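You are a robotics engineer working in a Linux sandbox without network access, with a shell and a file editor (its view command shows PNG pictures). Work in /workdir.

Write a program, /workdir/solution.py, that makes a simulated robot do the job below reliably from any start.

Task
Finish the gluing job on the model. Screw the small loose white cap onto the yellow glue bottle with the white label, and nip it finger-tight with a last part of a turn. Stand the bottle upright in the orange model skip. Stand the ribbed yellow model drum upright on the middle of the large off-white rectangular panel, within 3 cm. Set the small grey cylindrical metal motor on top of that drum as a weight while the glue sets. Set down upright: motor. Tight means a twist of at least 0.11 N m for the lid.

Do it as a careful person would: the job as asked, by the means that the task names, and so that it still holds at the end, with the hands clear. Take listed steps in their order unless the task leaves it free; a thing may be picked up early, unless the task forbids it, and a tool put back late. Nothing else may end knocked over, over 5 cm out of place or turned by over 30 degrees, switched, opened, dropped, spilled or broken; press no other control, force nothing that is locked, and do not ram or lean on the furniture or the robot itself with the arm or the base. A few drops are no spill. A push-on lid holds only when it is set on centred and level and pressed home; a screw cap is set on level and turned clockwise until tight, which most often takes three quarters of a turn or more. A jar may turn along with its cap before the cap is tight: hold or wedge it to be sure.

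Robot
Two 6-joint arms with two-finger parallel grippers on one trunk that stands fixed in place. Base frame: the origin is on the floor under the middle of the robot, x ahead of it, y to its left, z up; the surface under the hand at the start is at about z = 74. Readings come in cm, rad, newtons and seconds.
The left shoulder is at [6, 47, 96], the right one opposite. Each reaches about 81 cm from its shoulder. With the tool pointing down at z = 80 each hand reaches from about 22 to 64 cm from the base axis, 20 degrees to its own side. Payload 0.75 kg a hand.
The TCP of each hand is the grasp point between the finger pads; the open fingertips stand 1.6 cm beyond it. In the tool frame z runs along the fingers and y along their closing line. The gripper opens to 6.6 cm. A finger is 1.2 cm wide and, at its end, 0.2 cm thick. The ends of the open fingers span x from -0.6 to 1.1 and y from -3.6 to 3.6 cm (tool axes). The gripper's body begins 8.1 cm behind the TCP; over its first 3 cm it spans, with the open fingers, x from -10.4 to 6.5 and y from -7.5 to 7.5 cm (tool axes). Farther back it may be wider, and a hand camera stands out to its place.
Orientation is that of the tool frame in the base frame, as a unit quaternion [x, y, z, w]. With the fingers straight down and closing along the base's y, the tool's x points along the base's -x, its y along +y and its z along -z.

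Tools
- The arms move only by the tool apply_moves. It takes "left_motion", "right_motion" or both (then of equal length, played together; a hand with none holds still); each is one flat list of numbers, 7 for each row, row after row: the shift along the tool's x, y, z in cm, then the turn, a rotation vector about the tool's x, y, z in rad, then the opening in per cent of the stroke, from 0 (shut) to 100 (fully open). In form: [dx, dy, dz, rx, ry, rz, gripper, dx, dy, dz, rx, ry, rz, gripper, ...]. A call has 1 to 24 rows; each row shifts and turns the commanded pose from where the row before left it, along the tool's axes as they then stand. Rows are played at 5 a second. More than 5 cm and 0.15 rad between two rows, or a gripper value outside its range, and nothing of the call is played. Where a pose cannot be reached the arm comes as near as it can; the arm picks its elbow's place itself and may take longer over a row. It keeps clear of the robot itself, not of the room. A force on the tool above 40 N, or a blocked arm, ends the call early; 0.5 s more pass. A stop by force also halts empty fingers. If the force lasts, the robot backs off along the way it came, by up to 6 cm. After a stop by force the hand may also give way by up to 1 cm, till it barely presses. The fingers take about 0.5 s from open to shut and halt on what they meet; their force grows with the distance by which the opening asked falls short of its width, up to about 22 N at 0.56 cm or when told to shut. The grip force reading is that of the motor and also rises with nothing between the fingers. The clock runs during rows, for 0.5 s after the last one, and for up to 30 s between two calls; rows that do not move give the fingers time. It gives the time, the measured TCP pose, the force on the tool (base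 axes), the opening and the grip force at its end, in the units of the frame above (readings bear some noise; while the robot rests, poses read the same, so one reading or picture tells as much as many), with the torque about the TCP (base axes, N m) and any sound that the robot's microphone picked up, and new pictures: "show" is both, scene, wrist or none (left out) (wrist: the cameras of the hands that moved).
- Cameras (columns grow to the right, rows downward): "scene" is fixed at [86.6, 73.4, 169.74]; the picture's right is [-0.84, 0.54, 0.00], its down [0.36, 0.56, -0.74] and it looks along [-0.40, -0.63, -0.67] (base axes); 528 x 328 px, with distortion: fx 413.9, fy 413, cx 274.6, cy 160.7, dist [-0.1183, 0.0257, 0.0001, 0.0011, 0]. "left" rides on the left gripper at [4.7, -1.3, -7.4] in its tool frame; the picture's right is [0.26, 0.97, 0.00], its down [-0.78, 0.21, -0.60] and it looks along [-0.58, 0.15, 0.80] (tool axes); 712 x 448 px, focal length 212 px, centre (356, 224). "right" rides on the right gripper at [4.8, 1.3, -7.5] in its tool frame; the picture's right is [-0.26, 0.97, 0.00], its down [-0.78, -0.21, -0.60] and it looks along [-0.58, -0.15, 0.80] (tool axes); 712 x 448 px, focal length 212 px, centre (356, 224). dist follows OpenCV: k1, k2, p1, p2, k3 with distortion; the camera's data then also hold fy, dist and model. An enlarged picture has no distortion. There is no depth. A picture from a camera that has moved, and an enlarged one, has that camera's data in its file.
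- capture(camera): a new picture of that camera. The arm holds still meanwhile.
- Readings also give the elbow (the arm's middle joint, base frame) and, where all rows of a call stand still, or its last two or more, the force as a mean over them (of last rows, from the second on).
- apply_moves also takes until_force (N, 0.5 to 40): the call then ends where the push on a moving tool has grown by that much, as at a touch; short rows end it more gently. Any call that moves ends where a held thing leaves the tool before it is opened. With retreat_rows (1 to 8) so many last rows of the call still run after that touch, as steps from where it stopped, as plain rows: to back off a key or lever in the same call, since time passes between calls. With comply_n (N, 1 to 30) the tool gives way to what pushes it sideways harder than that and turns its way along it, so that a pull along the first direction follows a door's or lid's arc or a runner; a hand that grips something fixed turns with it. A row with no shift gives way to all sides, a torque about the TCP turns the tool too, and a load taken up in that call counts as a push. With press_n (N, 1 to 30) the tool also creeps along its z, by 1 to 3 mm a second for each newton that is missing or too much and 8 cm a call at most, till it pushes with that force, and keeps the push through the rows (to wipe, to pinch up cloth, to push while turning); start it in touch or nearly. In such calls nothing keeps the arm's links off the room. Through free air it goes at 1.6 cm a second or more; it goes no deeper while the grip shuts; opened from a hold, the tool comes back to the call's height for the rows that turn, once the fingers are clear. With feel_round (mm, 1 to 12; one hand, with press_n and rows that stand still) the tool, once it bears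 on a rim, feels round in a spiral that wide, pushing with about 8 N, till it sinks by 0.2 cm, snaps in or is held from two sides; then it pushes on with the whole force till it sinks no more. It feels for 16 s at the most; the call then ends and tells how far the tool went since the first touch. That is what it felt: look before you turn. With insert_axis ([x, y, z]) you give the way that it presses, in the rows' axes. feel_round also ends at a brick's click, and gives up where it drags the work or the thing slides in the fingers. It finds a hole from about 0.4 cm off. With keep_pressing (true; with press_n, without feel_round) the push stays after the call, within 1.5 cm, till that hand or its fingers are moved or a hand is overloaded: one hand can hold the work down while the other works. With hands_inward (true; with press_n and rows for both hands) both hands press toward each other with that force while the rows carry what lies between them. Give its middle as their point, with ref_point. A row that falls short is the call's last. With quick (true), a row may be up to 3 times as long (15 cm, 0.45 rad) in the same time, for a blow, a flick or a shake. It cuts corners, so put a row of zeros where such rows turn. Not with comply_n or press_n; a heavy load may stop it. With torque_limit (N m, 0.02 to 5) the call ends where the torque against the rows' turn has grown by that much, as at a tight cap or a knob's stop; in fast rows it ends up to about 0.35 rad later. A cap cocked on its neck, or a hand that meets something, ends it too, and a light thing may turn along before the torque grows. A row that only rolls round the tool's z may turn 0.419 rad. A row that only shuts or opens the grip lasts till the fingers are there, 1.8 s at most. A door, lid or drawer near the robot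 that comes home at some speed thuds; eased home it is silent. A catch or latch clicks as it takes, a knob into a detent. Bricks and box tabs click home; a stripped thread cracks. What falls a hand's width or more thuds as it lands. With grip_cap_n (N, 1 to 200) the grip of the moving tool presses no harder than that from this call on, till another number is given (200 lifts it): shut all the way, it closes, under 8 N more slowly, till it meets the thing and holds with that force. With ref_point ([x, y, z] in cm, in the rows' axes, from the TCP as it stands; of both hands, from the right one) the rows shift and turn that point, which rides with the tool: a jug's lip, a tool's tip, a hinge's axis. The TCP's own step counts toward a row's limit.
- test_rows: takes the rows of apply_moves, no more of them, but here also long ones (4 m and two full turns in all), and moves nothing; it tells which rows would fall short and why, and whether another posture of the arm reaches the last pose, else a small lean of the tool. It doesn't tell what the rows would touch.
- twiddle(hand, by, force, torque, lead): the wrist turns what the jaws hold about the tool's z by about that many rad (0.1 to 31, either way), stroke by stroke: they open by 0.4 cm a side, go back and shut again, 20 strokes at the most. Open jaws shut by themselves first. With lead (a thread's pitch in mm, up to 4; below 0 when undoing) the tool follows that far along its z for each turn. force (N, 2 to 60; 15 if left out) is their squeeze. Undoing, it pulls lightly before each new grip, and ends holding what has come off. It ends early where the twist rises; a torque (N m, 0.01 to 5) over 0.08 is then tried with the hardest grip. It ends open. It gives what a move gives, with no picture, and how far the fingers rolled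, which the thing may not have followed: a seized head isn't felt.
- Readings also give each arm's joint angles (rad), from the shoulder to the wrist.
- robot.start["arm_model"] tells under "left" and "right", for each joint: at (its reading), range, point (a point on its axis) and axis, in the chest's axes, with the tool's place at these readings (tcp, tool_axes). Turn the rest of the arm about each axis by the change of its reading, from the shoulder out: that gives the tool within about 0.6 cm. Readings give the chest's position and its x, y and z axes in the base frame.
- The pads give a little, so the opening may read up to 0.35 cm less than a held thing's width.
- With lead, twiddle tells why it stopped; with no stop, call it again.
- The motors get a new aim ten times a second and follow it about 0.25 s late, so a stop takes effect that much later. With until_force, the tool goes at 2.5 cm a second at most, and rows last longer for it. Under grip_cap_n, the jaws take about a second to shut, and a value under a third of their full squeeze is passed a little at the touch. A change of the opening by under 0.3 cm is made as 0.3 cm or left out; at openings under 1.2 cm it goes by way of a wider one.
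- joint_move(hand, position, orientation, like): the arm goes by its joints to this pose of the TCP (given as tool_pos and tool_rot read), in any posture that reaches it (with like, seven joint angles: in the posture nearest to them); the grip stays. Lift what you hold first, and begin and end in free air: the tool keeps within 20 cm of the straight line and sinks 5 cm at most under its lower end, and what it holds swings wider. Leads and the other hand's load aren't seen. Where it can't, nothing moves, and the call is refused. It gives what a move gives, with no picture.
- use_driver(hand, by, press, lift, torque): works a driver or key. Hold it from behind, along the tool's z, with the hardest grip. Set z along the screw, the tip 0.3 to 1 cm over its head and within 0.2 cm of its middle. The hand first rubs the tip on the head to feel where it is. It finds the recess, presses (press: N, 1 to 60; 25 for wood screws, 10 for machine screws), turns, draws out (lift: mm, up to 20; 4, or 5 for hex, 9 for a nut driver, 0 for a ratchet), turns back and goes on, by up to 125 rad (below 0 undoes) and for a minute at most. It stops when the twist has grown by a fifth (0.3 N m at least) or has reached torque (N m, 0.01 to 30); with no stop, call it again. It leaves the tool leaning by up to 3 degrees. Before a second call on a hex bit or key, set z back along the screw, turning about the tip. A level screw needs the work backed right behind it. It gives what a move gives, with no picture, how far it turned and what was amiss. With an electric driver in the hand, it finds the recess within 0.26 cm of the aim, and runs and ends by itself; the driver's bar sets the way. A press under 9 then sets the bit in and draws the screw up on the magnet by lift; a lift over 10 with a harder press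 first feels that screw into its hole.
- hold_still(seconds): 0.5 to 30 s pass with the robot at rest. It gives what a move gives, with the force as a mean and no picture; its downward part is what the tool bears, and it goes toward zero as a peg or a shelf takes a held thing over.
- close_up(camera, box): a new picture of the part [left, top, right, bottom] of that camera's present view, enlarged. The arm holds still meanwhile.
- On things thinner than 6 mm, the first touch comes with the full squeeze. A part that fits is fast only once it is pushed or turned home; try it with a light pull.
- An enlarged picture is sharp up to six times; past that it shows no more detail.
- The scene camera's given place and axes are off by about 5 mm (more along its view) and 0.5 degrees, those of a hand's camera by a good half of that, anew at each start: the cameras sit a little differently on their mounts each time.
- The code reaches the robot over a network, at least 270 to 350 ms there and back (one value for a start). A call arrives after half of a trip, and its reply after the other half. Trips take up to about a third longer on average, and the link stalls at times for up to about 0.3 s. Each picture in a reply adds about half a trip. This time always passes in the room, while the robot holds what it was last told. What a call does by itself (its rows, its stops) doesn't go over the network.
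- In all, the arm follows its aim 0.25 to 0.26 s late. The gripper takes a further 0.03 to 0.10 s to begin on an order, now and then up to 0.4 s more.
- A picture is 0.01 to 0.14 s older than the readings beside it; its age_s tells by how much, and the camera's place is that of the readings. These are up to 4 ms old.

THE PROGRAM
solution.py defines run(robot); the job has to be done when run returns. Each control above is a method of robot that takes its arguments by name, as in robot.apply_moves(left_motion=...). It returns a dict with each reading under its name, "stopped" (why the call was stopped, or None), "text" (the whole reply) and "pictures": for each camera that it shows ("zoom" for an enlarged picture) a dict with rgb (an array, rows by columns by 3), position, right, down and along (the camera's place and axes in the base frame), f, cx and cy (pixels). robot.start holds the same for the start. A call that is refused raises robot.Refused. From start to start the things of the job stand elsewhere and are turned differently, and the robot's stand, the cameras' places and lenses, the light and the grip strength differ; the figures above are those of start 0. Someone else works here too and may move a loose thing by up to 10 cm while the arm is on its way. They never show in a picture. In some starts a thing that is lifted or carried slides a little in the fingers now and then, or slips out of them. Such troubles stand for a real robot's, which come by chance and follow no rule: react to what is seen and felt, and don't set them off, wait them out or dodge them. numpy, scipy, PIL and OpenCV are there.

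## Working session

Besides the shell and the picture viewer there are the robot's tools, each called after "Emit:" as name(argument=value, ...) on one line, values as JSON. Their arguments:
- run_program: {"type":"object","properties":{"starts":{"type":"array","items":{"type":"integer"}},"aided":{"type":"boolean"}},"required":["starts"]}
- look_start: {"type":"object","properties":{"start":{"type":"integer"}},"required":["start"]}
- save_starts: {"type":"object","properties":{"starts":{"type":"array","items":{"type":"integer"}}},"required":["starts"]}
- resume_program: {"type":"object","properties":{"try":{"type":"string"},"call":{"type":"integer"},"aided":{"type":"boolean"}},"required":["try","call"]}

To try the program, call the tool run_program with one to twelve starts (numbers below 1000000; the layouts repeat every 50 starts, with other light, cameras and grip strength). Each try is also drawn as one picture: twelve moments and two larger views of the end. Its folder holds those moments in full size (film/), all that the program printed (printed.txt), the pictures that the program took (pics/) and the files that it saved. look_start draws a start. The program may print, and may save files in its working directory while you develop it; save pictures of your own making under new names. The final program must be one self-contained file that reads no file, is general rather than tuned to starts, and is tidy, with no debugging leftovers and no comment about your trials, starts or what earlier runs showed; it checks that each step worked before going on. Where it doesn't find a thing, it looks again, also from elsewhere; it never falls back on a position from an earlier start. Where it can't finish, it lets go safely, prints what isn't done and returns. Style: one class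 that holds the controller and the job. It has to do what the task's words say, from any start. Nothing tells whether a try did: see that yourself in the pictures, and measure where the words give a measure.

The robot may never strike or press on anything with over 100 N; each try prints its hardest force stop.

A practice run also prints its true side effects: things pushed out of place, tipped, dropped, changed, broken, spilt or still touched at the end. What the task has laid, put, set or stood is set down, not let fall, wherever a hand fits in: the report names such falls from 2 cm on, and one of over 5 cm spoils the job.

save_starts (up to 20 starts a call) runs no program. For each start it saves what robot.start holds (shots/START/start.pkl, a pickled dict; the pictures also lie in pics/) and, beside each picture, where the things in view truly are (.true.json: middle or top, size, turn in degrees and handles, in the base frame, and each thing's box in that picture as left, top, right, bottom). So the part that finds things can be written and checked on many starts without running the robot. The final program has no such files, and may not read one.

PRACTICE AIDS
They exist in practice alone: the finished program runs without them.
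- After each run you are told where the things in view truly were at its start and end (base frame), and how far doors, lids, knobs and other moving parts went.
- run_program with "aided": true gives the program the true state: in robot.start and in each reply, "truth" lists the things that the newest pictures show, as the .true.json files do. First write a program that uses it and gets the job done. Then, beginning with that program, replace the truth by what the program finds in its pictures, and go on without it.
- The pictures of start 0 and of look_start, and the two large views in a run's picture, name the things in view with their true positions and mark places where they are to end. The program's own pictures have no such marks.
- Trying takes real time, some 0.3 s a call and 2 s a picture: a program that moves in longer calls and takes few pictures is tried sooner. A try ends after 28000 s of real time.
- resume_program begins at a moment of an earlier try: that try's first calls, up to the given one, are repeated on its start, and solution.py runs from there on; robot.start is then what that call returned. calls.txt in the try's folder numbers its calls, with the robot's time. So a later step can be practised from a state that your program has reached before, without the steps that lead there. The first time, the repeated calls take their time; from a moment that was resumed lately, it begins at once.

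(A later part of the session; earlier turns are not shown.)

```bash
cd /workdir && cat build.sh && wc -l src/*.py && cat src/a_head.py src/b_arm.py
```

```text
cd /workdir; cat src/[a-z]_*.py > job.py
   99 src/a_head.py
  106 src/b_arm.py
  192 src/c_view.py
  174 src/d_thing.py
   89 src/e_plan.py
  217 src/g_ctrl.py
  193 src/h_job.py
 1070 total
"""Cap the glue bottle, stand it in the skip, and stack drum and motor on the panel.

The readings of the hands are some degrees and millimetres off, so all work is done in the frame of
a map of the bench top: each hand picture is matched to the bench's texture, which gives the hand's
true pose, and the things are measured by fitting their outlines in those pictures.
Lengths are in cm, angles in rad.
"""
import functools
import itertools
import math
from types import SimpleNamespace

import cv2
import numpy as np
from scipy import ndimage
from scipy.optimize import least_squares, minimize
from scipy.spatial.transform import Rotation

BENCH_Z = 74.0
UP = np.array([0.0, 0.0, 1.0])
WORK_MIDDLE = np.array([42.0, 0.0, BENCH_Z])

# The map of the bench top: its corner, the side of a cell and the number of cells.
MAP_CORNER = np.array([16.0, -48.0])
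MAP_CELL = 0.125
MAP_SHAPE = (480, 768)
BENCH_TINT = np.array([1.08, 1.01, 0.91])

# The arms. JOINT_PLAY is how far friction lets each joint trail its aim.
JOINTS = [0, 1, 3, 4, 5, 6]
JOINT_PLAY = np.array([0.002, 0.02, 0.008, 0.003, 0.004, 0.002])
POSE_ERROR = np.array([0.03, 0.012, 0.012, 0.04, 0.04, 0.02, 0.6, 0.6, 0.4, 0.008, 0.008, 0.008])
STROKE = 6.6
FINGERTIP = 1.55
ARM_LENGTH = 60.6
WRIST_LENGTH = 20.0

# The point of the pads, in the tool's frame, that is put on a thing's axis, and the rest of the hand.
PAD_POINT = np.array([0.3, 0.0, 0.8])
HAND_BOXES = [((-3.5, -7.8, -11.8), (3.1, 7.8, -7.8)), ((-10.7, -2.6, -13.8), (-3.2, 2.6, -8.7)),
              ((2.8, -2.9, -11.0), (6.8, 2.9, -7.2)), ((-3.6, -3.6, -25.0), (3.6, 3.6, -11.5))]
LEANS = np.radians([0, 10, 20, 28, 35, 42])
SWINGS = np.radians(np.arange(-90, 91, 15))
MARGINS = (0.6, 1.4, 2.4)

# Places of the left hand, mirrored for the right one: at rest, and to look at the bench (x, y, lean).
PARK = np.array([24.0, 40.0, 100.0])
LOOKOUTS = [(27, 9, 0.0), (36, 24, 0.0), (44, 11, 0.15)]
LOOKOUT_Z = 102.0
SCENE_TILES = list(itertools.product([(21, 45), (43, 66)], [(-38, -11), (-13, 13), (11, 38)]))
FOUND = 0.55
CARRY_HEIGHT = 1.6

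# Edges of a finger as the hand's camera sees them, with y counted outward from the pad's tip:
# two ends, and the stretch between them that is in view.
PAD_EDGES = [((-0.1, 0.0, 1.55), (-2.47, 0.66, -4.97), 0.03, 0.95, 24),
             ((0.91, 0.0, 1.55), (-0.1, 0.0, 1.55), 0.15, 0.85, 8)]
NEAR_BACK_EDGE = ((0.91, 0.16, 1.55), (1.61, 2.31, -2.9), 0.05, 0.7, 16)
FAR_BACK_EDGE = ((0.91, 0.05, 1.55), (1.54, 2.77, -2.78), 0.05, 0.7, 16)
# Sections through a finger: z, x from and to, y from and to.
FINGER_SECTIONS = [(1.55, -0.1, 0.9, 0.0, 0.2), (-3.0, -1.8, 1.6, 0.45, 2.4), (-4.4, -2.4, 1.9, 0.6, 2.8),
                   (-5.4, -3.0, 2.4, 0.65, 3.0), (-7.0, -3.0, 2.2, 0.7, 2.9), (-8.1, -2.6, 2.0, 0.7, 2.9)]


def turn(vector):
    """The rotation matrix of a rotation vector."""
    angle = math.sqrt(float(np.dot(vector, vector)))
    if angle < 1e-12:
        return np.eye(3)
    x, y, z = np.asarray(vector) / angle
    cross = np.array([[0, -z, y], [z, 0, -x], [-y, x, 0]])
    return np.eye(3) + math.sin(angle) * cross + (1 - math.cos(angle)) * cross @ cross


def turn_vector(matrix):
    return Rotation.from_matrix(matrix).as_rotvec()


def norm(vectors):
    return np.linalg.norm(vectors, axis=-1)


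def ramp(values, low, high):
    return np.clip((values - low) / (high - low), 0.0, 1.0)


def wrap(angle):
    return (angle + math.pi) % (2 * math.pi) - math.pi


def on_bench(xy, height=0.0):
    xy = np.asarray(xy, float)[..., :2]
    return np.concatenate([xy, np.full(xy.shape[:-1] + (1,), BENCH_Z + height)], axis=-1)


def tool_axes(yaw, lean=0.0):
    """Fingers leaning from straight down toward the direction yaw, with a level closing line."""
    return turn([0, 0, yaw]) @ turn([0, -lean, 0]) @ np.diag([-1.0, 1.0, -1.0])


# ---------------------------------------------------------------------------------------------
# Arms

def make_arm(name, start):
    model = start["arm_model"][name]
    chest, chest_axes = np.array(start["chest position"]), np.array(start["chest axes"])
    axes = np.array(model["axis"])[JOINTS] @ chest_axes
    points = chest + np.array(model["point"])[JOINTS] @ chest_axes
    return SimpleNamespace(
        name=name, side=1 if name == "left" else -1,
        rest=np.array(model["at"])[JOINTS], limits=np.array(model["range"])[JOINTS] + [[0.1, -0.1]],
        axes=axes / norm(axes)[:, None], points=points, shoulder=points[1],
        tcp=chest + np.array(model["tcp"]) @ chest_axes,
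        tcp_axes=Rotation.from_matrix((np.array(model["tool_axes"]) @ chest_axes).T).as_matrix(),
        error=np.zeros(12), error_cov=np.diag(POSE_ERROR ** 2), seen_at=None,
        q=None, play=np.zeros(6), band=JOINT_PLAY, opening=STROKE, width=STROKE, camera=None, camera_axes=None,
        held=None, load=None, load_axes=None)


def read_pose(arm, q):
    """Position, axes and Jacobian of the tool as the motors would report them."""
    spin, shift, points, axes = np.eye(3), np.zeros(3), [], []
    for point, axis, angle in zip(arm.points, arm.axes, q - arm.rest):
        points.append(spin @ point + shift)
        axes.append(spin @ axis)
        step = turn(axis * angle)
        spin, shift = spin @ step, shift + spin @ (point - step @ point)
    position, axes = spin @ arm.tcp + shift, np.array(axes)
    return position, spin @ arm.tcp_axes, np.vstack([np.cross(axes, position - points).T, axes.T])


def true_pose(arm, q):
    """The same in the map's frame, with the estimated joint offsets and shift of the frame."""
    position, axes, jacobian = read_pose(arm, q + arm.error[:6])
    spin = turn(arm.error[9:])
    return WORK_MIDDLE + spin @ (position - WORK_MIDDLE) + arm.error[6:9], spin @ axes, jacobian


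def solve_joints(arm, position, axes, q):
    """Joint angles near q for a true pose. The turn about the vertical gives way a little, so that
    a straight wrist need not spin round."""
    weights = np.array([10, 10, 10, 100, 100, 10.0])
    calm = np.array([0, 0, 0, 1.5, 0, 0])
    q = q.copy()
    for _ in range(40):
        now, now_axes, jacobian = true_pose(arm, q)
        miss = np.r_[position - now, turn_vector(axes @ now_axes.T)] * weights
        jacobian = jacobian * weights[:, None]
        step = np.linalg.solve(jacobian.T @ jacobian + np.diag(calm ** 2 + 0.5), jacobian.T @ miss - calm ** 2 * q)
        q = np.clip(q + step / max(1.0, np.abs(step).max() / 0.25), *arm.limits.T)
        if np.abs(step).max() < 1e-4:
            break
    return q


def learn_pose(arm, view, view_cov):
    """Kalman update of the arm's error from the measured pose of its camera."""
    position = true_pose(arm, arm.q)[0]
    moved = 1.0 if arm.seen_at is None else min(1.0, 0.15 + norm(position - arm.seen_at) / 15)
    arm.error_cov = arm.error_cov + np.diag(np.r_[[0.003] * 6, [0.12] * 3, [0.001] * 3] ** 2) * moved
    arm.seen_at = position
    before = arm.error.copy()
    for _ in range(3):
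        position, axes, jacobian = true_pose(arm, arm.q)
        lever = axes @ arm.camera
        slope = np.zeros((6, 12))
        slope[:3, :6] = jacobian[:3] + np.cross(jacobian[3:].T, lever).T
        slope[3:, :6] = jacobian[3:]
        slope[:3, 6:9] = slope[3:, 9:] = np.eye(3)
        slope[:3, 9:] = np.cross(np.eye(3), position + lever - WORK_MIDDLE).T
        miss = np.r_[view.position - position - lever, turn_vector(view.axes @ (axes @ arm.camera_axes).T)]
        gain = arm.error_cov @ slope.T @ np.linalg.inv(slope @ arm.error_cov @ slope.T + view_cov)
        arm.error = before + gain @ (miss + slope @ (arm.error - before))
    arm.error_cov = (np.eye(12) - gain @ slope) @ arm.error_cov


def rows_along(arm, joint_path):
    """Rows that lead the joints along a path, each aimed ahead by its friction. Also gives that lead at
    the end, and how far each joint has by then gone in its last direction."""
    q, play, run, rows = arm.q, arm.play, np.zeros(6), []
    position, axes, _ = read_pose(arm, q + play)
    for goal in joint_path:
        run = np.where(run * (goal - q) < 0, 0, run) + goal - q
        q, play = goal, play + (arm.band * np.sign(run) - play) * ramp(np.abs(run), 0.0005, 0.002)
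        new_position, new_axes, _ = read_pose(arm, q + play)
        shift, spin = new_position - position, turn_vector(axes.T @ new_axes)
        parts = int(max(norm(shift) / 4.8, norm(spin) / 0.145)) + 1
        for part in range(parts):
            rows.append([*(shift / parts) @ axes @ turn(spin * part / parts), *(spin / parts)])
        position, axes = new_position, new_axes
    return rows, play, run


def eased(length):
    """Fractions of a way that is so many full steps long, with a gentle start and stop."""
    count = max(1, math.ceil(length + min(2.0, length)))
    steps = np.minimum(np.minimum(np.arange(count) + 1, count - np.arange(count)), 3.0)
    return np.cumsum(steps) / steps.sum()


def finger_corners(width):
    """For each finger the corners of its sections, in the tool's frame."""
    return [np.array([[[x, side * (width / 2 + y), z] for x in (x0, x1) for y in (y0, y1)]
                      for z, x0, x1, y0, y1 in FINGER_SECTIONS]) for side in (-1, 1)]
```

```bash
cd /workdir && cat src/c_view.py src/d_thing.py
```

```text
# ---------------------------------------------------------------------------------------------
# Pictures and the map of the bench

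def make_view(picture, axes=None, position=None):
    """An undistorted picture with its camera; axes has the columns right, down and along."""
    if axes is None:
        axes = Rotation.from_matrix(np.array([picture[key] for key in ("right", "down", "along")]).T).as_matrix()
        position = np.array(picture["position"], float)
    rgb = np.ascontiguousarray(picture["rgb"])
    return SimpleNamespace(rgb=rgb, axes=axes, position=position, f=float(picture["f"]),
                           centre=np.array([picture["cx"], picture["cy"]]) - 0.5,
                           size=np.array(rgb.shape[1::-1]), clear=np.ones(rgb.shape[:2], np.uint8),
                           bench=None, colours=None)


def project(view, points):
    local = (points - view.position) @ view.axes
    depth = np.where(local[..., 2:] > 0.2, local[..., 2:], 1e-3)
    return np.clip(view.f * local[..., :2] / depth + view.centre, -2e4, 2e4)


def sample(image, pixels, nearest=False):
    """Values of an image at any array of pixel positions; zero outside it."""
    flat = pixels.reshape(-1, 2).astype(np.float32)
    rows = len(flat) // 1024 + 1
    grid = np.zeros((rows * 1024, 2), np.float32)
    grid[:len(flat)] = flat
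    values = cv2.remap(image, grid.reshape(rows, 1024, 2), None, cv2.INTER_NEAREST if nearest else cv2.INTER_LINEAR)
    return values.reshape((rows * 1024,) + image.shape[2:])[:len(flat)].reshape(pixels.shape[:-1] + image.shape[2:])


def blank_out(mask, view, points, margin):
    """Clear the part of a mask that a convex body covers in a view."""
    points = points[(points - view.position) @ view.axes[:, 2] > 0.5]
    if len(points) >= 3:
        hull = cv2.convexHull(project(view, points).astype(np.int32))
        cv2.fillConvexPoly(mask, hull, 0)
        cv2.polylines(mask, [hull], True, 0, max(1, int(2 * margin)))


def zoom_box(pixels, size):
    """The box of an enlarged picture that holds these pixels."""
    half = size / 2 * np.clip((np.ptp(pixels, axis=0) / size).max(), 1 / 6, 1 / 1.5)
    middle = np.clip((pixels.min(0) + pixels.max(0)) / 2, half, size - half)
    return [int(round(value)) for value in (*(middle - half), *(middle + half))]


def map_points(cells):
    return on_bench(MAP_CORNER + MAP_CELL * np.asarray(cells))


def bench_texture(view):
    """The view's bench texture on the cells of the map, and how well it is seen at each."""
    if view.bench is None:
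        smooth = cv2.GaussianBlur(view.rgb, (0, 0), 1.2).astype(np.float32)
        value = smooth.max(2)
        other = ((value - smooth.min(2)) / (value + 15) > 0.33) | (value > 160)
        other = cv2.morphologyEx(other.astype(np.uint8), cv2.MORPH_OPEN, np.ones((5, 5), np.uint8))
        bare = (1 - cv2.dilate(other, np.ones((7, 7), np.uint8))) * view.clear
        bare[:2], bare[-2:], bare[:, :2], bare[:, -2:] = 0, 0, 0, 0
        view.bench = np.log(view.rgb.astype(np.float32).mean(2) + 8), bare.astype(np.float32)
    corner = np.c_[MAP_CELL * np.eye(3)[:, :2], map_points([0, 0]) - view.position]
    lens = np.array([[view.f, 0, view.centre[0]], [0, view.f, view.centre[1]], [0, 0, 1]])
    to_pixels = (lens @ view.axes.T @ corner)[:, [1, 0, 2]]
    shade, bare = (cv2.warpPerspective(image, to_pixels, MAP_SHAPE[::-1], flags=flag | cv2.WARP_INVERSE_MAP)
                   for image, flag in zip(view.bench, (cv2.INTER_LINEAR, cv2.INTER_NEAREST)))
    row, column = np.ogrid[:MAP_SHAPE[0], :MAP_SHAPE[1]]
    depth = np.maximum(to_pixels[2, 0] * column + to_pixels[2, 1] * row + to_pixels[2, 2], 1e-3)
    detail = MAP_CELL * view.f * np.sqrt((view.position[2] - BENCH_Z) / depth ** 3)
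    bare *= (depth > 1) & (detail > 0.22)
    fine, coarse = (cv2.GaussianBlur(shade * bare, (0, 0), width) / (cv2.GaussianBlur(bare, (0, 0), width) + 1e-4)
                    for width in (1.2, 7))
    return np.tanh((fine - coarse) * bare / 0.08), (bare * np.minimum(detail, 1.2) ** 2).astype(np.float32)


def merge_textures(layers):
    weight = sum(seen for _, seen in layers)
    return sum(texture * seen for texture, seen in layers) / np.maximum(weight, 1e-6), weight


def match_bench(bench_map, view, reach, half=14, stride=14):
    """Patches of bench that the view shares with the map: rays in the camera's frame, and map points."""
    texture, seen = bench_texture(view)
    box = (2 * half, 2 * half)
    usable = (cv2.blur(np.float32(seen > 0), box) > 0.75) & (cv2.blur(np.float32(bench_map[1] > 0), box) > 0.45)
    pairs = []
    for i, j in itertools.product(*(range(half, size - half, stride) for size in MAP_SHAPE)):
        if not usable[i, j]:
            continue
        top, left = max(0, i - half - reach), max(0, j - half - reach)
        fit = cv2.matchTemplate(bench_map[0][top:i + half + reach, left:j + half + reach],
                                texture[i - half:i + half, j - half:j + half], cv2.TM_CCOEFF_NORMED)
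        a, b = np.unravel_index(fit.argmax(), fit.shape)
        if fit[a, b] > 0.5 and 0 < a < fit.shape[0] - 1 and 0 < b < fit.shape[1] - 1:
            pairs.append([i, j, top + half + a + peak_offset(*fit[a - 1:a + 2, b]),
                          left + half + b + peak_offset(*fit[a, b - 1:b + 2])])
    pairs = np.array(pairs).reshape(-1, 4) - 0.5
    return (map_points(pairs[:, :2]) - view.position) @ view.axes, map_points(pairs[:, 2:])


def peak_offset(before, peak, after):
    return 0.5 * (before - after) / np.minimum(before - 2 * peak + after, -1e-9)


def bench_hits(rays, axes, position):
    rays = rays @ axes.T
    return position + rays * (BENCH_Z - position[2]) / np.minimum(rays[:, 2:], -1e-3)


def register(view, bench_map, doubt):
    """Correct a view's pose by the bench's texture. doubt is how far off, in cm on the bench, it may be.
    Gives the covariance of the pose, or None, with the view unchanged, where too little matches."""
    first_axes, first_position = view.axes, view.position
    for reach in [reach for reach in (40, 10) if reach * MAP_CELL < 3 * doubt] + [4]:
        rays, points = match_bench(bench_map, view, reach)
        good = np.ones(len(rays), bool)
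        if reach > 4 and len(rays) >= 12:
            hits = bench_hits(rays, view.axes, view.position)
            good = cv2.findHomography(hits[:, :2], points[:, :2], cv2.RANSAC, 0.3, maxIters=4000)[1].ravel() > 0
        if good.sum() < 12:
            break

        def misses(change):
            hits = bench_hits(rays[good], turn(change[3:]) @ view.axes, view.position + change[:3])
            return np.r_[(hits - points[good])[:, :2].ravel() / 0.06, change[:3] / doubt, change[3:] * 30 / doubt]
        result = least_squares(misses, np.zeros(6), loss="cauchy")
        view.axes, view.position = turn(result.x[3:]) @ view.axes, view.position + result.x[:3]
        close = norm((bench_hits(rays, view.axes, view.position) - points)) < 0.15
        if reach == 4 and close.sum() >= max(12, 0.5 * len(close)):
            return 4 * np.linalg.inv(result.jac.T @ result.jac) + np.diag([0.01 ** 2] * 3 + [0.0005 ** 2] * 3)
    view.axes, view.position = first_axes, first_position
    return None


def bare_bench(scene_map, hand_views):
    """The cells of the map where two cameras agree on the bench's texture and nothing lies."""
    places = map_points(np.dstack(np.mgrid[:MAP_SHAPE[0], :MAP_SHAPE[1]]))
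    layers = [bench_texture(view) for view in hand_views]
    agreed, litter = np.zeros(MAP_SHAPE, np.uint8), np.ones(MAP_SHAPE, np.float32)
    for index, view in enumerate(hand_views):
        rays, points = match_bench(merge_textures([scene_map] + layers[:index] + layers[index + 1:]), view, 4)
        agreed[cells_of(points[norm(bench_hits(rays, view.axes, view.position) - points) < 0.15])] = 1
        pixels = project(view, places)
        coloured = sample(likeness(view, ("yellow", "orange", "white")), pixels)
        litter = np.where(sample(view.clear, pixels, nearest=True), np.minimum(litter, coloured), litter)
    agreed = cv2.dilate(cv2.morphologyEx(agreed, cv2.MORPH_CLOSE, np.ones((31, 31))), np.ones((15, 15)))
    return agreed * (cv2.blur(litter, (6, 6)) < 0.3)


def scene_tilt(scene, bench_map, hand_views):
    """The turn of the scene camera by which its view of the bench best agrees with the hands' views."""
    matches = [match_bench(bench_map, view, 5) for view in hand_views]

    def misses(change):
        tilted = turn([*change[:2], 0])
        result = [change[:2] / 0.01, change[2:] / 10]
        for view, (rays, points), own in zip(hand_views, matches, change[2:].reshape(-1, 6)):
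            hits = bench_hits(rays, turn(own[3:]) @ view.axes, view.position + own[:3])
            result.append((hits - bench_hits(points - scene.position, tilted, scene.position))[:, :2].ravel() / 0.06)
        return np.concatenate(result)
    change = least_squares(misses, np.zeros(2 + 6 * len(hand_views)), loss="cauchy", x_scale="jac", max_nfev=30).x
    return turn([*change[:2], 0])


def locate_camera(arm, views):
    """The camera's place in the tool's frame, from the outlines of the open fingers in its pictures."""
    points, steps = [], []
    for side in (-1, 1):
        for start, end, first, last, count in PAD_EDGES + [FAR_BACK_EDGE if side == arm.side else NEAR_BACK_EDGE]:
            start, end = (np.array(point) * [1, side, 1] + [0, side * STROKE / 2, 0] for point in (start, end))
            points.extend(start + (end - start) * part for part in np.linspace(first, last, count))
            steps.extend([(end - start) * 0.01] * count)
    points, steps = np.array(points), np.array(steps)
    lens = SimpleNamespace(position=np.zeros(3), axes=arm.camera_axes, f=views[0].f, centre=views[0].centre)

    def contrast(slopes, places):
        pixels = project(lens, points - places[:, None])
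        along = project(lens, points + steps - places[:, None]) - pixels
        across = along[..., ::-1] * [1, -1] / norm(along)[..., None]
        return sum(np.tanh(np.abs((sample(slope, pixels) * across).sum(-1)) / 0.06).mean(1) for slope in slopes)

    def slopes_at(blur):
        shades = (cv2.GaussianBlur(np.log(view.rgb.astype(np.float32).mean(2) + 8), (0, 0), blur) for view in views)
        return [np.dstack(np.gradient(shade)[::-1]) * blur for shade in shades]
    places = arm.camera + np.array(list(itertools.product(np.linspace(-1, 1, 21), repeat=3)))
    best = places[contrast(slopes_at(1.6), places).argmax()]
    slopes = slopes_at(1.0)
    result = minimize(lambda place: -contrast(slopes, place[None])[0], best, method="Nelder-Mead",
                      options={"initial_simplex": best + 0.06 * np.vstack([np.zeros(3), np.eye(3)]), "xatol": 0.003})
    return result.x



# ---------------------------------------------------------------------------------------------
# Finding and measuring the things

def lathe(*profile):
    """The corners of a round, convex part, from pairs of height and radius."""
    angles = np.linspace(0, 2 * math.pi, 48, endpoint=False)
    return np.array([[radius * math.cos(a), radius * math.sin(a), z] for z, radius in profile for a in angles])


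def block(*levels):
    """The corners of a square-cut, convex part, from triples of height, half length and half width."""
    return np.array([[x * a, y * b, z] for z, x, y in levels for a in (-1, 1) for b in (-1, 1)])


def make_thing(name, colours, grip_height, *parts):
    """A thing's frame has its origin in the middle of its foot."""
    corners = np.vstack(parts)
    return SimpleNamespace(name=name, colours=colours, grip_height=grip_height, parts=list(parts),
                           round=grip_height is not None, height=corners[:, 2].max(), half=corners[:, :2].max(0),
                           position=None, axes=np.eye(3))


def make_things():
    return [make_thing("drum", ("yellow",), 4.3, lathe((0, 2.1), (6.3, 2.1))),
            make_thing("bottle", ("yellow", "white"), 5.4,
                       lathe((0, 1.77), (0.25, 2.02), (6.5, 2.02), (7.0, 1.93), (7.5, 1.53), (7.95, 1.2)),
                       lathe((7.9, 0.8), (9.8, 0.8))),
            make_thing("motor", ("green", "white"), 3.6,
                       lathe((0, 1.84), (4.95, 1.84)), lathe((4.95, 1.1), (5.6, 0.45))),
            make_thing("cap", ("white",), 1.0, lathe((0, 1.1), (1.48, 1.1), (1.6, 1.03))),
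            make_thing("panel", ("white",), None, block((0, 7.95, 4.95), (0.8, 7.95, 4.95))),
            make_thing("skip", ("orange", "white"), None, block((0, 4.0, 2.85), (4.5, 5.3, 3.9)))]


def colour_classes(view):
    """How much each pixel looks yellow, orange, white or grey-green, judged against the bench's grey."""
    if view.colours is None:
        rgb = cv2.GaussianBlur(view.rgb, (0, 0), 0.8).astype(np.float32)
        few = rgb[::4, ::4][view.clear[::4, ::4] > 0]
        grey = few[(np.ptp(few, axis=1) < 0.3 * few.max(1) + 4) & (few.max(1) < 130) & (few.max(1) > 20)]
        bench = np.median(grey, axis=0) if len(grey) > 200 else np.array([64, 60, 54.0])
        value = rgb.max(2)
        tint = bench / bench.mean() / BENCH_TINT
        red, green, blue = np.moveaxis(rgb / (1 + (tint - 1) * ramp(value, 255, 235)[..., None]), 2, 0)
        colour = (np.maximum(red, green) - blue) / (value + 10)
        hue = (green - blue) / np.maximum(red - blue, 1)
        view.colours = {
            "yellow": ramp(colour, 0.3, 0.45) * ramp(hue, 0.58, 0.68)
            + ramp(colour, 0.08, 0.16) * ramp(np.minimum(red, green), 225, 240),
            "orange": ramp(colour, 0.45, 0.6) * ramp(hue, 0.7, 0.6),
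            "white": ramp(np.abs(colour), 0.33, 0.22) * ramp(value - bench.max(), 5, 80),
            "green": ramp((green - red) / (value + 10), -0.01, 0.03) * ramp(colour, 0.4, 0.3) * ramp(colour, 0.0, 0.04)}
        view.colours = {name: np.minimum(image, 1).astype(np.float32) for name, image in view.colours.items()}
    return view.colours


def likeness(view, colours):
    classes = colour_classes(view)
    if colours not in classes:
        classes[colours] = np.maximum.reduce([classes[name] for name in colours]) * view.clear
    return classes[colours]


def outline(view, thing, position, axes, count=90):
    """Points, in the thing's frame, that lie on its outline in a view, and the outward normals there."""
    hulls = []
    for part in thing.parts:
        pixels = project(view, position + part @ axes.T)
        order = cv2.convexHull(pixels.astype(np.float32), returnPoints=False).ravel()
        order = np.r_[order, order[0]]
        hulls.append((part[order], pixels[order], np.diff(pixels[order], axis=0)))
    spacing = sum(norm(sides).sum() for _, _, sides in hulls) / count + 1e-6
    points, normals = [], []
    for corners, pixels, sides in hulls:
        way = np.r_[0, np.cumsum(norm(sides) + 1e-9)]
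        stops = np.interp(np.arange(spacing / 2, way[-1], spacing), way, np.arange(len(way)))
        side, part = stops.astype(int), (stops % 1)[:, None]
        places = pixels[side] + sides[side] * part
        shown = np.ones(len(side), bool)
        for _, other, other_sides in hulls:
            if other is not pixels:
                offsets = places[:, None] - other[:-1]
                shown &= (offsets[..., 0] * other_sides[:, 1] > offsets[..., 1] * other_sides[:, 0]).any(1)
        points.append((corners[side] + (corners[side + 1] - corners[side]) * part)[shown])
        normals.append((sides[side, ::-1] * [1, -1] / (norm(sides[side])[:, None] + 1e-9))[shown])
    return np.vstack(points), np.vstack(normals)


def find_edges(view, thing, position, axes, reach):
    """For points of the outline: where the edge lies along the normal (cm), how sure that is (0 to 1),
    and how the outline would follow a shift and a turn of the thing."""
    points, normals = outline(view, thing, position, axes)
    levers = points @ axes.T
    local = (position + levers - view.position) @ view.axes
    pixels = project(view, position + levers)
    shown = (local[:, 2] > 2) & (sample(view.clear, pixels, nearest=True) > 0)
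    levers, local, pixels, normals = levers[shown], local[shown], pixels[shown], normals[shown]
    scale = view.f / local[:, 2]
    step = np.maximum(reach * scale / 8, 0.5)[:, None]
    offsets = np.arange(-24, 25) * step
    line = pixels[:, None] + normals[:, None] * offsets[..., None]
    colour, like = sample(view.rgb, line).astype(np.float32), sample(likeness(view, thing.colours), line)
    change = norm(ndimage.gaussian_filter1d(colour, 1.2, axis=1, order=1)) * 5
    inside, outside = (ndimage.uniform_filter1d(like, 5, axis=1, origin=origin) for origin in (2, -2))
    inside, outside = np.roll(inside, 1, axis=1), np.roll(outside, -1, axis=1)
    edge = np.sqrt(change / 60) * (change / (change + 12)) * inside * (1 - 0.8 * outside)
    edge *= ndimage.minimum_filter1d(sample(view.clear, line, nearest=True), 7, axis=1)
    peaks = (change[:, 1:-1] >= change[:, :-2]) & (change[:, 1:-1] > change[:, 2:])
    merit = edge[:, 1:-1] * peaks * np.exp(-0.5 * (np.arange(-23, 24) / 9) ** 2)
    row, best = np.arange(len(line)), merit.argmax(1) + 1
    found = offsets[row, best] + step[:, 0] * np.clip(peak_offset(*(change[row, best + i] for i in (-1, 0, 1))), -1, 1)
    pull = np.c_[normals, -(normals * local[:, :2]).sum(1) / local[:, 2]] @ view.axes.T
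    middle = project(view, position + axes[:, 2] * thing.height / 2)
    core, halo = middle + (pixels - middle) * 0.6, pixels + normals * (0.5 * scale[:, None] + 1)
    fill = np.subtract(*(sample(likeness(view, thing.colours), at).sum() / (sample(view.clear, at).sum() + 1)
                         for at in (core, halo)))
    return SimpleNamespace(fill=fill, miss=found / scale, sure=ramp(merit.max(1, initial=0), 0.03, 0.4), pixel=1 / scale,
                           slope=np.c_[pull, np.cross(levers, pull)], heights=levers @ axes[:, 2])


def fit_outline(views, thing, position, axes, doubt, reach):
    """The pose at which a thing's outline lies on the edges in the views. doubt is the covariance of
    the given pose; its score, from 0 to 1, is the part of the outline that the better views show."""
    change = np.zeros(6)
    for reach in [reach] + [fine for fine in (0.6, 0.35, 0.2) if fine <= reach] + [0.12, 0.12]:
        edges = [find_edges(view, thing, position + change[:3], turn(change[3:]) @ axes, reach) for view in views]
        miss, sure, pixel, slope = (np.concatenate([getattr(found, key) for found in edges])
                                    for key in ("miss", "sure", "pixel", "slope"))
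        miss, noise = miss + slope @ change, np.hypot(0.7 * pixel, 0.04)
        for slack in (reach, reach / 2, reach / 4, reach / 4):
            weights = sure / noise ** 2 / (1 + (miss - slope @ change) ** 2 / (slack ** 2 + noise ** 2)) ** 2 / 8
            change = doubt @ np.linalg.solve((slope.T * weights) @ slope @ doubt + np.eye(6), slope.T @ (weights * miss))
    shown = {}
    for view, found in zip(views, edges):
        if len(found.miss) > 35:
            part = np.mean(found.sure * (np.abs(found.miss) < 0.1 + found.pixel)) * ramp(found.fill, 0.0, 0.45)
            shown[tuple(view.position)] = max(part, shown.get(tuple(view.position), 0))
    score = np.mean(sorted(shown.values())[len(shown) // 3:]) if shown else math.nan
    return SimpleNamespace(position=position + change[:3], axes=turn(change[3:]) @ axes, score=score)


def fit_upright(views, thing, position, axes):
    return fit_outline(views, thing, position, axes, np.diag([1, 1, 0, 0, 0, 0 if thing.round else 0.2]) ** 2, 0.6)


def bodies_of(thing):
    return [thing.position + part @ thing.axes.T for part in thing.parts]


def likely_poses(views, thing, allowed, base):
    """Upright poses at which the views show a patch of the thing's colour and size, the best first."""
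    cell = 2 * MAP_CELL
    places = map_points(np.dstack(np.mgrid[:MAP_SHAPE[0]:2, :MAP_SHAPE[1]:2]))
    span = int((norm(thing.half) + 1) / cell)
    offsets = np.dstack(np.mgrid[-span:span + 1, -span:span + 1]) * cell
    yaws = [0.0] if thing.round else np.arange(12) * math.pi / 12
    scores = np.ones((len(yaws),) + places.shape[:2])
    body = thing.parts[0]
    wide = body[body[:, 0] > 0.95 * thing.half[0], 2]
    for height in (wide.min(), wide.max()):
        pixels = [project(view, places + (base + height) * UP) for view in views]
        layer = sum(sample(likeness(view, thing.colours), at) for view, at in zip(views, pixels))
        layer /= 0.3 + sum(sample(view.clear, at) for view, at in zip(views, pixels))
        for score, yaw in zip(scores, yaws):
            gap = (np.abs(offsets @ turn([0, 0, yaw])[:2, :2]) - thing.half).max(-1)
            gap = norm(offsets) - thing.half[0] if thing.round else gap
            inside, ring = gap < 0, (gap > 0.2) & (gap < 1)
            np.minimum(score, cv2.filter2D(layer, -1, inside / inside.sum() - ring / ring.sum()), out=score)
    best = scores.max(0)
    peaks = np.argwhere((best == ndimage.maximum_filter(best, 7)) & (best > 0.04) & allowed(places))
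    peaks = sorted(map(tuple, peaks), key=lambda peak: -best[peak])
    return [(places[peak] + base * UP, turn([0, 0, yaws[scores[:, peak[0], peak[1]].argmax()]])) for peak in peaks]
```

```bash
cd /workdir && cat src/e_plan.py src/g_ctrl.py
```

```text
# ---------------------------------------------------------------------------------------------
# Grasps and free room

def hand_bodies(width):
    """The convex bodies of a hand, each as eight corners in the tool's frame."""
    fingers = [finger[section:section + 2].reshape(-1, 3) for finger in finger_corners(width)
               for section in range(len(finger) - 1)]
    return fingers + [np.array(list(itertools.product(*zip(low, high)))) for low, high in HAND_BOXES]


def hand_points(width):
    """Points all over the surface of a hand, in the tool's frame."""
    points = []
    for corners in hand_bodies(width):
        counts = [int(norm(corners[step] - corners[0]) / 1.8) + 2 for step in (4, 2, 1)]
        parts = np.array(list(itertools.product(*(np.linspace(0, 1, count) for count in counts))))
        parts = parts[(parts % 1 == 0).any(1)][:, None]
        points.append(np.where(list(itertools.product((0, 1), repeat=3)), parts, 1 - parts).prod(2) @ corners)
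    return np.vstack(points)


def cells_of(points):
    cells = np.rint((points[..., :2] - MAP_CORNER) / MAP_CELL).astype(int)
    return np.clip(cells[..., 0], 0, MAP_SHAPE[0] - 1), np.clip(cells[..., 1], 0, MAP_SHAPE[1] - 1)


def disc(radius):
    return cv2.getStructuringElement(cv2.MORPH_ELLIPSE, (2 * int(radius / MAP_CELL) + 1,) * 2)


def height_maps(bodies):
    """How high the convex bodies stand over each cell of the map, widened by each of the MARGINS."""
    maps = [np.full(MAP_SHAPE, BENCH_Z, np.float32) for _ in MARGINS]
    for corners in sorted(bodies, key=lambda corners: corners[:, 2].max()):
        hull = cv2.convexHull(np.rint((corners[:, 1::-1] - MAP_CORNER[::-1]) / MAP_CELL).astype(np.int32))
        for heights, margin in zip(maps, MARGINS):
            cv2.fillConvexPoly(heights, hull, float(corners[:, 2].max()))
            cv2.polylines(heights, [hull], True, float(corners[:, 2].max()), int(2 * margin / MAP_CELL))
    return maps


def headroom(points, heights):
    """The least height of a set of points over a height map."""
    return (points[..., 2] - heights[cells_of(points)]).min(-1)


def bearing(arm, point):
    return math.atan2(*(point - arm.shoulder)[1::-1])


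def strain(arm, position, axes):
    """How awkward a pose is for an arm: infinite where it is out of reach or twists the forearm."""
    wrist = position - WRIST_LENGTH * axes[:, 2] - arm.shoulder - arm.error[6:9]
    length = norm(wrist)
    if not 24 < length < ARM_LENGTH - 1.8:
        return math.inf
    slope = math.asin(wrist[2] / length) - math.acos(length / ARM_LENGTH)
    outward = np.r_[wrist[:2], 0] / norm(wrist[:2])
    bend = axes[:, 2] @ (math.cos(slope) * UP - math.sin(slope) * outward)
    twist = math.atan2(abs(axes[:, 2] @ np.cross(UP, outward)), abs(bend) + 0.03)
    return math.inf if twist > 0.9 else 0.5 * twist + ramp(length, 55, 59) + 0.5 * ramp(abs(bend), 0.25, 0.1)


def grasp_pose(grasp, foot):
    """The tool's pose for a grasp of an upright thing. swing turns it away from the arm's own direction."""
    axes = tool_axes(bearing(grasp.arm, foot) + grasp.swing, grasp.lean)
    lowest = ((np.array([0.9, 0, FINGERTIP]) - PAD_POINT) @ axes.T)[2]
    return foot + max(grasp.height, 0.3 - lowest) * UP - axes @ PAD_POINT, axes


def grasp_cost(grasp, foot, ground):
    position, axes = grasp_pose(grasp, foot)
    cost = strain(grasp.arm, position, axes) + 0.4 * abs(grasp.swing)
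    if cost < math.inf:
        points = position + hand_points(grasp.width) @ axes.T
        cost += sum(fine for heights, fine in zip(ground, (math.inf, 1.5, 0.4)) if headroom(points, heights) < 0.1)
    return cost


def best_grasp(arm, thing, lean, foot, ground, height=None):
    """The best way for an arm to hold a thing at this place with this lean; its cost may be infinite."""
    grasps = [SimpleNamespace(arm=arm, lean=lean, swing=swing, height=height or thing.grip_height,
                              width=min(STROKE, 2 * thing.half[0] + 2.4)) for swing in SWINGS]
    for grasp in grasps:
        grasp.cost = grasp_cost(grasp, foot, ground)
    return min(grasps, key=lambda grasp: grasp.cost)

# ---------------------------------------------------------------------------------------------
# The robot and its job

class Setback(Exception):
    """A step did not work out. The job looks at the bench again and goes on from what it finds."""


class GluingJob:
    def __init__(self, robot):
        self.robot = robot
        self.left, self.right = self.arms = [make_arm(name, robot.start) for name in ("left", "right")]
        self.reading = None
        self.take_readings(robot.start)
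        for arm in self.arms:
            view = make_view(robot.start["pictures"][arm.name])
            position, axes, _ = read_pose(arm, arm.q)
            arm.camera, arm.camera_axes = (view.position - position) @ axes, axes.T @ view.axes
        self.scene_picture = robot.start["pictures"]["scene"]
        self.scene = make_view(self.scene_picture)
        self.bench_map = self.spots = None
        self.things = make_things()
        self.drum, self.bottle, self.motor, self.cap, self.panel, self.skip = self.things

    # Moving

    def take_readings(self, reply):
        """Note where the joints stand; the pose readings are finer than those of the joints."""
        self.reading = reply
        for arm in self.arms:
            q = np.array(reply[arm.name + "_joint angles"])[JOINTS]
            position, axes, jacobian = read_pose(arm, q)
            read_axes = Rotation.from_quat(reply[arm.name + "_tool_rot"]).as_matrix()
            weights = np.array([0.1, 0.1, 0.1, 1, 1, 1])
            miss = np.r_[reply[arm.name + "_tool_pos"] - position, turn_vector(read_axes @ axes.T)] * weights
            jacobian = jacobian * weights[:, None]
            q = q + np.linalg.solve(jacobian.T @ jacobian + 0.3 * np.eye(6), jacobian.T @ miss)
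            if arm.q is not None:
                arm.play = np.clip(arm.play + arm.q - q, -arm.band, arm.band)
            arm.q, arm.width = q, reply[arm.name + "_grip_width"]

    def play_rows(self, arm, rows, **options):
        """Play rows of six numbers with the arm's present opening."""
        percent = float(np.clip(100 * arm.opening / STROKE, 0, 100))
        for first in range(0, len(rows), 24):
            motion = [float(value) for row in rows[first:first + 24] for value in (*row, percent)]
            reply = self.robot.apply_moves(**{arm.name + "_motion": motion}, **options)
            if reply["stopped"]:
                break
        return reply

    def follow(self, arm, joint_path, touch=False, **options):
        """Lead the joints along a path; in a short move through free air, learn their friction.
        Gives why the arm stopped early, or None."""
        rows, play, run = rows_along(arm, joint_path)
        reversed_, short = play * arm.play < -0.5 * arm.band ** 2, np.abs(joint_path - arm.q).max() < 0.25
        reply = self.play_rows(arm, rows, **options)
        arm.q, arm.play = joint_path[-1], play
        self.take_readings(reply)
        shortfall = (joint_path[-1] - arm.q) * np.sign(run)
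        if reply["stopped"]:
            arm.play = np.zeros(6)
            return reply["stopped"]
        if short and not touch:
            arm.band = np.clip(arm.band + 0.3 * shortfall * reversed_, 0.5 * JOINT_PLAY, 1.8 * JOINT_PLAY)
        arm.play = np.where(np.abs(run) > 0.002, np.sign(run) * arm.band, arm.play)
        return None

    def pose(self, arm):
        return true_pose(arm, arm.q)[:2]

    def move(self, arm, *poses, step=2.5, **options):
        """Go straight from pose to pose, with a gentle start and stop."""
        poses = [self.pose(arm), *poses]
        spins = [turn_vector(after[1] @ before[1].T) for before, after in zip(poses, poses[1:])]
        way = np.cumsum([0] + [max(norm(after[0] - before[0]) / step, norm(spin) / 0.1, 1e-3)
                               for before, after, spin in zip(poses, poses[1:], spins)])
        q, path = arm.q, []
        for stop in np.interp(eased(way[-1]) * way[-1], way, np.arange(len(way))):
            leg = min(int(stop), len(spins) - 1)
            (start, axes), end, part = poses[leg], poses[leg + 1][0], stop - leg
            q = solve_joints(arm, start + (end - start) * part, turn(spins[leg] * part) @ axes, q)
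            path.append(q)
        stopped = self.follow(arm, path, **options)
        if stopped and "until_force" not in options:
            raise Setback(f"the {arm.name} arm stopped: {stopped}")
        return stopped

    def settle(self, arm, position, axes, tolerance=0.15):
        """Go to a pose nearby, and again while friction leaves the hand short of it."""
        for _ in range(4):
            now, now_axes = self.pose(arm)
            if norm(now - position) < tolerance and norm(turn_vector(axes @ now_axes.T)[:2]) < 0.02:
                break
            self.move(arm, (position, axes), step=1.5)

    def ground(self, arm, *without, hands=True):
        """Height maps of all that an arm has to keep clear of."""
        bodies = [body for thing in self.things if thing.position is not None and thing is not arm.held
                  and all(thing is not other for other in without) for body in bodies_of(thing)]
        other = self.other(arm)
        position, axes = self.pose(other)
        return height_maps(bodies + [position + body @ axes.T for body in hand_bodies(other.width) if hands])

    def other(self, arm):
        return self.left if arm is self.right else self.right

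    def travel(self, arm, position, axes):
        """Bring an empty hand to a pose: up as far as needed, across by the joints, and down."""
        heights, (start, start_axes) = self.ground(arm)[1], self.pose(arm)
        seed = np.r_[-bearing(arm, position), arm.rest[1:3], 0, arm.rest[4], 0]
        for level in BENCH_Z + np.array([8, 12, 16, 20, 25, 30]):
            ends = [np.r_[place[:2], max(place[2], level)] for place in (start, position)]
            first, last = solve_joints(arm, ends[0], start_axes, arm.q), solve_joints(arm, ends[1], axes, seed)
            length = max(norm(ends[1] - ends[0]) / 3.5, np.abs(last - first).max() / 0.11)
            path = [first + (last - first) * part for part in eased(length)]
            if all(headroom(place + hand_points(STROKE) @ turned.T, heights) > 1.0
                   for place, turned, _ in (true_pose(arm, q) for q in path)):
                break
        if ends[0][2] > start[2]:
            self.move(arm, (ends[0], start_axes))
        stopped = self.follow(arm, path)
        if stopped:
            raise Setback(f"the {arm.name} arm stopped: {stopped}")
        if ends[1][2] > position[2]:
            self.move(arm, (position, axes))

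    def park(self, arm):
        position = PARK * [1, arm.side, 1]
        if norm(self.pose(arm)[0] - position) > 3:
            self.travel(arm, position, tool_axes(bearing(arm, position)))

    def set_opening(self, arm, width, **options):
        arm.opening = width
        self.take_readings(self.play_rows(arm, [[0] * 6], **options))

    # Looking

    def hand_view(self, arm, picture):
        position, axes = self.pose(arm)
        view = make_view(picture, axes @ arm.camera_axes, position + axes @ arm.camera)
        for body in hand_bodies(arm.width)[:-len(HAND_BOXES)]:
            blank_out(view.clear, view, position + body @ axes.T, view.f * 0.012)
        return view

    def scene_view(self, points):
        """An enlarged picture from the scene camera that holds these points, without the robot's arms."""
        local = (points - self.scene.position) @ make_view(self.scene_picture).axes
        rays = local[:, :2] / local[:, 2:]
        k1, k2 = self.scene_picture.get("dist", (0, 0))[:2]
        spread = np.minimum((rays ** 2).sum(1, keepdims=True), 1.0)
        pixels = self.scene.f * rays * (1 + k1 * spread + k2 * spread ** 2) + self.scene.centre
        picture = self.robot.close_up(camera="scene", box=zoom_box(pixels, self.scene.size))["pictures"]["zoom"]
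        view = make_view(picture, self.scene.axes, self.scene.position)
        for arm in self.arms:
            position, axes = self.pose(arm)
            wrist, elbow = position - WRIST_LENGTH * axes[:, 2], np.array(self.reading[arm.name + "_elbow"])
            links = [np.vstack([end + 4 * np.vstack([np.eye(3), -np.eye(3)]) for end in (elbow, joint)])
                     for joint in (wrist, arm.shoulder)]
            for body in links + [position + body @ axes.T for body in hand_bodies(arm.width)]:
                blank_out(view.clear, view, body, view.f * 0.002)
        return view

    def look(self, arm):
        """A picture from a hand, which also corrects what is known of the hand's pose."""
        view = self.hand_view(arm, self.robot.capture(camera=arm.name)["pictures"][arm.name])
        cov = register(view, self.bench_map, 1.2)
        if cov is not None:
            learn_pose(arm, view, cov)
            position, axes = self.pose(arm)
            view.position, view.axes = position + axes @ arm.camera, axes @ arm.camera_axes
        return view

    def map_bench(self):
        """Look over the bench with all three cameras and bring them into one frame. Gives the views."""
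        shots = []
        for arm in self.arms:
            self.park(arm)
        for arm in self.arms:
            pictures = [self.robot.start["pictures"][arm.name]]
            for x, y, lean in LOOKOUTS:
                self.travel(arm, np.array([x, y * arm.side, LOOKOUT_Z]), tool_axes(0, lean))
                pictures.append(self.robot.capture(camera=arm.name)["pictures"][arm.name])
                shots.append((arm, arm.q, pictures[-1]))
            arm.camera = locate_camera(arm, [make_view(picture) for picture in pictures])
            self.park(arm)
        scene_views = [self.scene_view(on_bench(list(itertools.product(xs, ys)))) for xs, ys in SCENE_TILES]
        hand_views, now = [], [arm.q for arm in self.arms]
        for arm, arm.q, picture in shots:
            hand_views.append(self.hand_view(arm, picture))
        scene_map = merge_textures([bench_texture(view) for view in scene_views])
        tilt = scene_tilt(self.scene, scene_map, [view for view in hand_views if register(view, scene_map, 4.0) is not None])
        for view in scene_views + [self.scene]:
            view.axes = tilt @ view.axes
        texture, seen = merge_textures([bench_texture(view) for view in scene_views])
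        self.bench_map, matched = (texture, seen / 8), []
        for (arm, arm.q, _), view in zip(shots, hand_views):
            cov = register(view, self.bench_map, 4.0)
            if cov is not None:
                learn_pose(arm, view, cov)
                matched.append(view)
        self.left.q, self.right.q = now
        room = ndimage.distance_transform_edt(bare_bench(self.bench_map, matched)) * MAP_CELL
        self.spots = map_points(np.argwhere(room[::16, ::16] > 3.0) * 16)
        self.bench_map = merge_textures([self.bench_map] + [bench_texture(view) for view in matched])
        return scene_views + matched

    def find(self, thing, views, base=0.0, near=None):
        """Search the views for a thing that stands apart from the others. Gives the best fit, or None."""
        def allowed(places):
            result = norm(places[..., :2] - (WORK_MIDDLE if near is None else near)[:2]) < (42 if near is None else 14)
            for other in self.things:
                if other is not thing and other.round and other.position is not None and not base:
                    result &= norm(places[..., :2] - other.position[:2]) > other.half[0] + 0.5
            return result
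        fits = [fit_upright(views, thing, *pose) for pose in likely_poses(views, thing, allowed, base)[:5]]
        return max((fit for fit in fits if fit.score > FOUND), key=lambda fit: fit.score, default=None)
```

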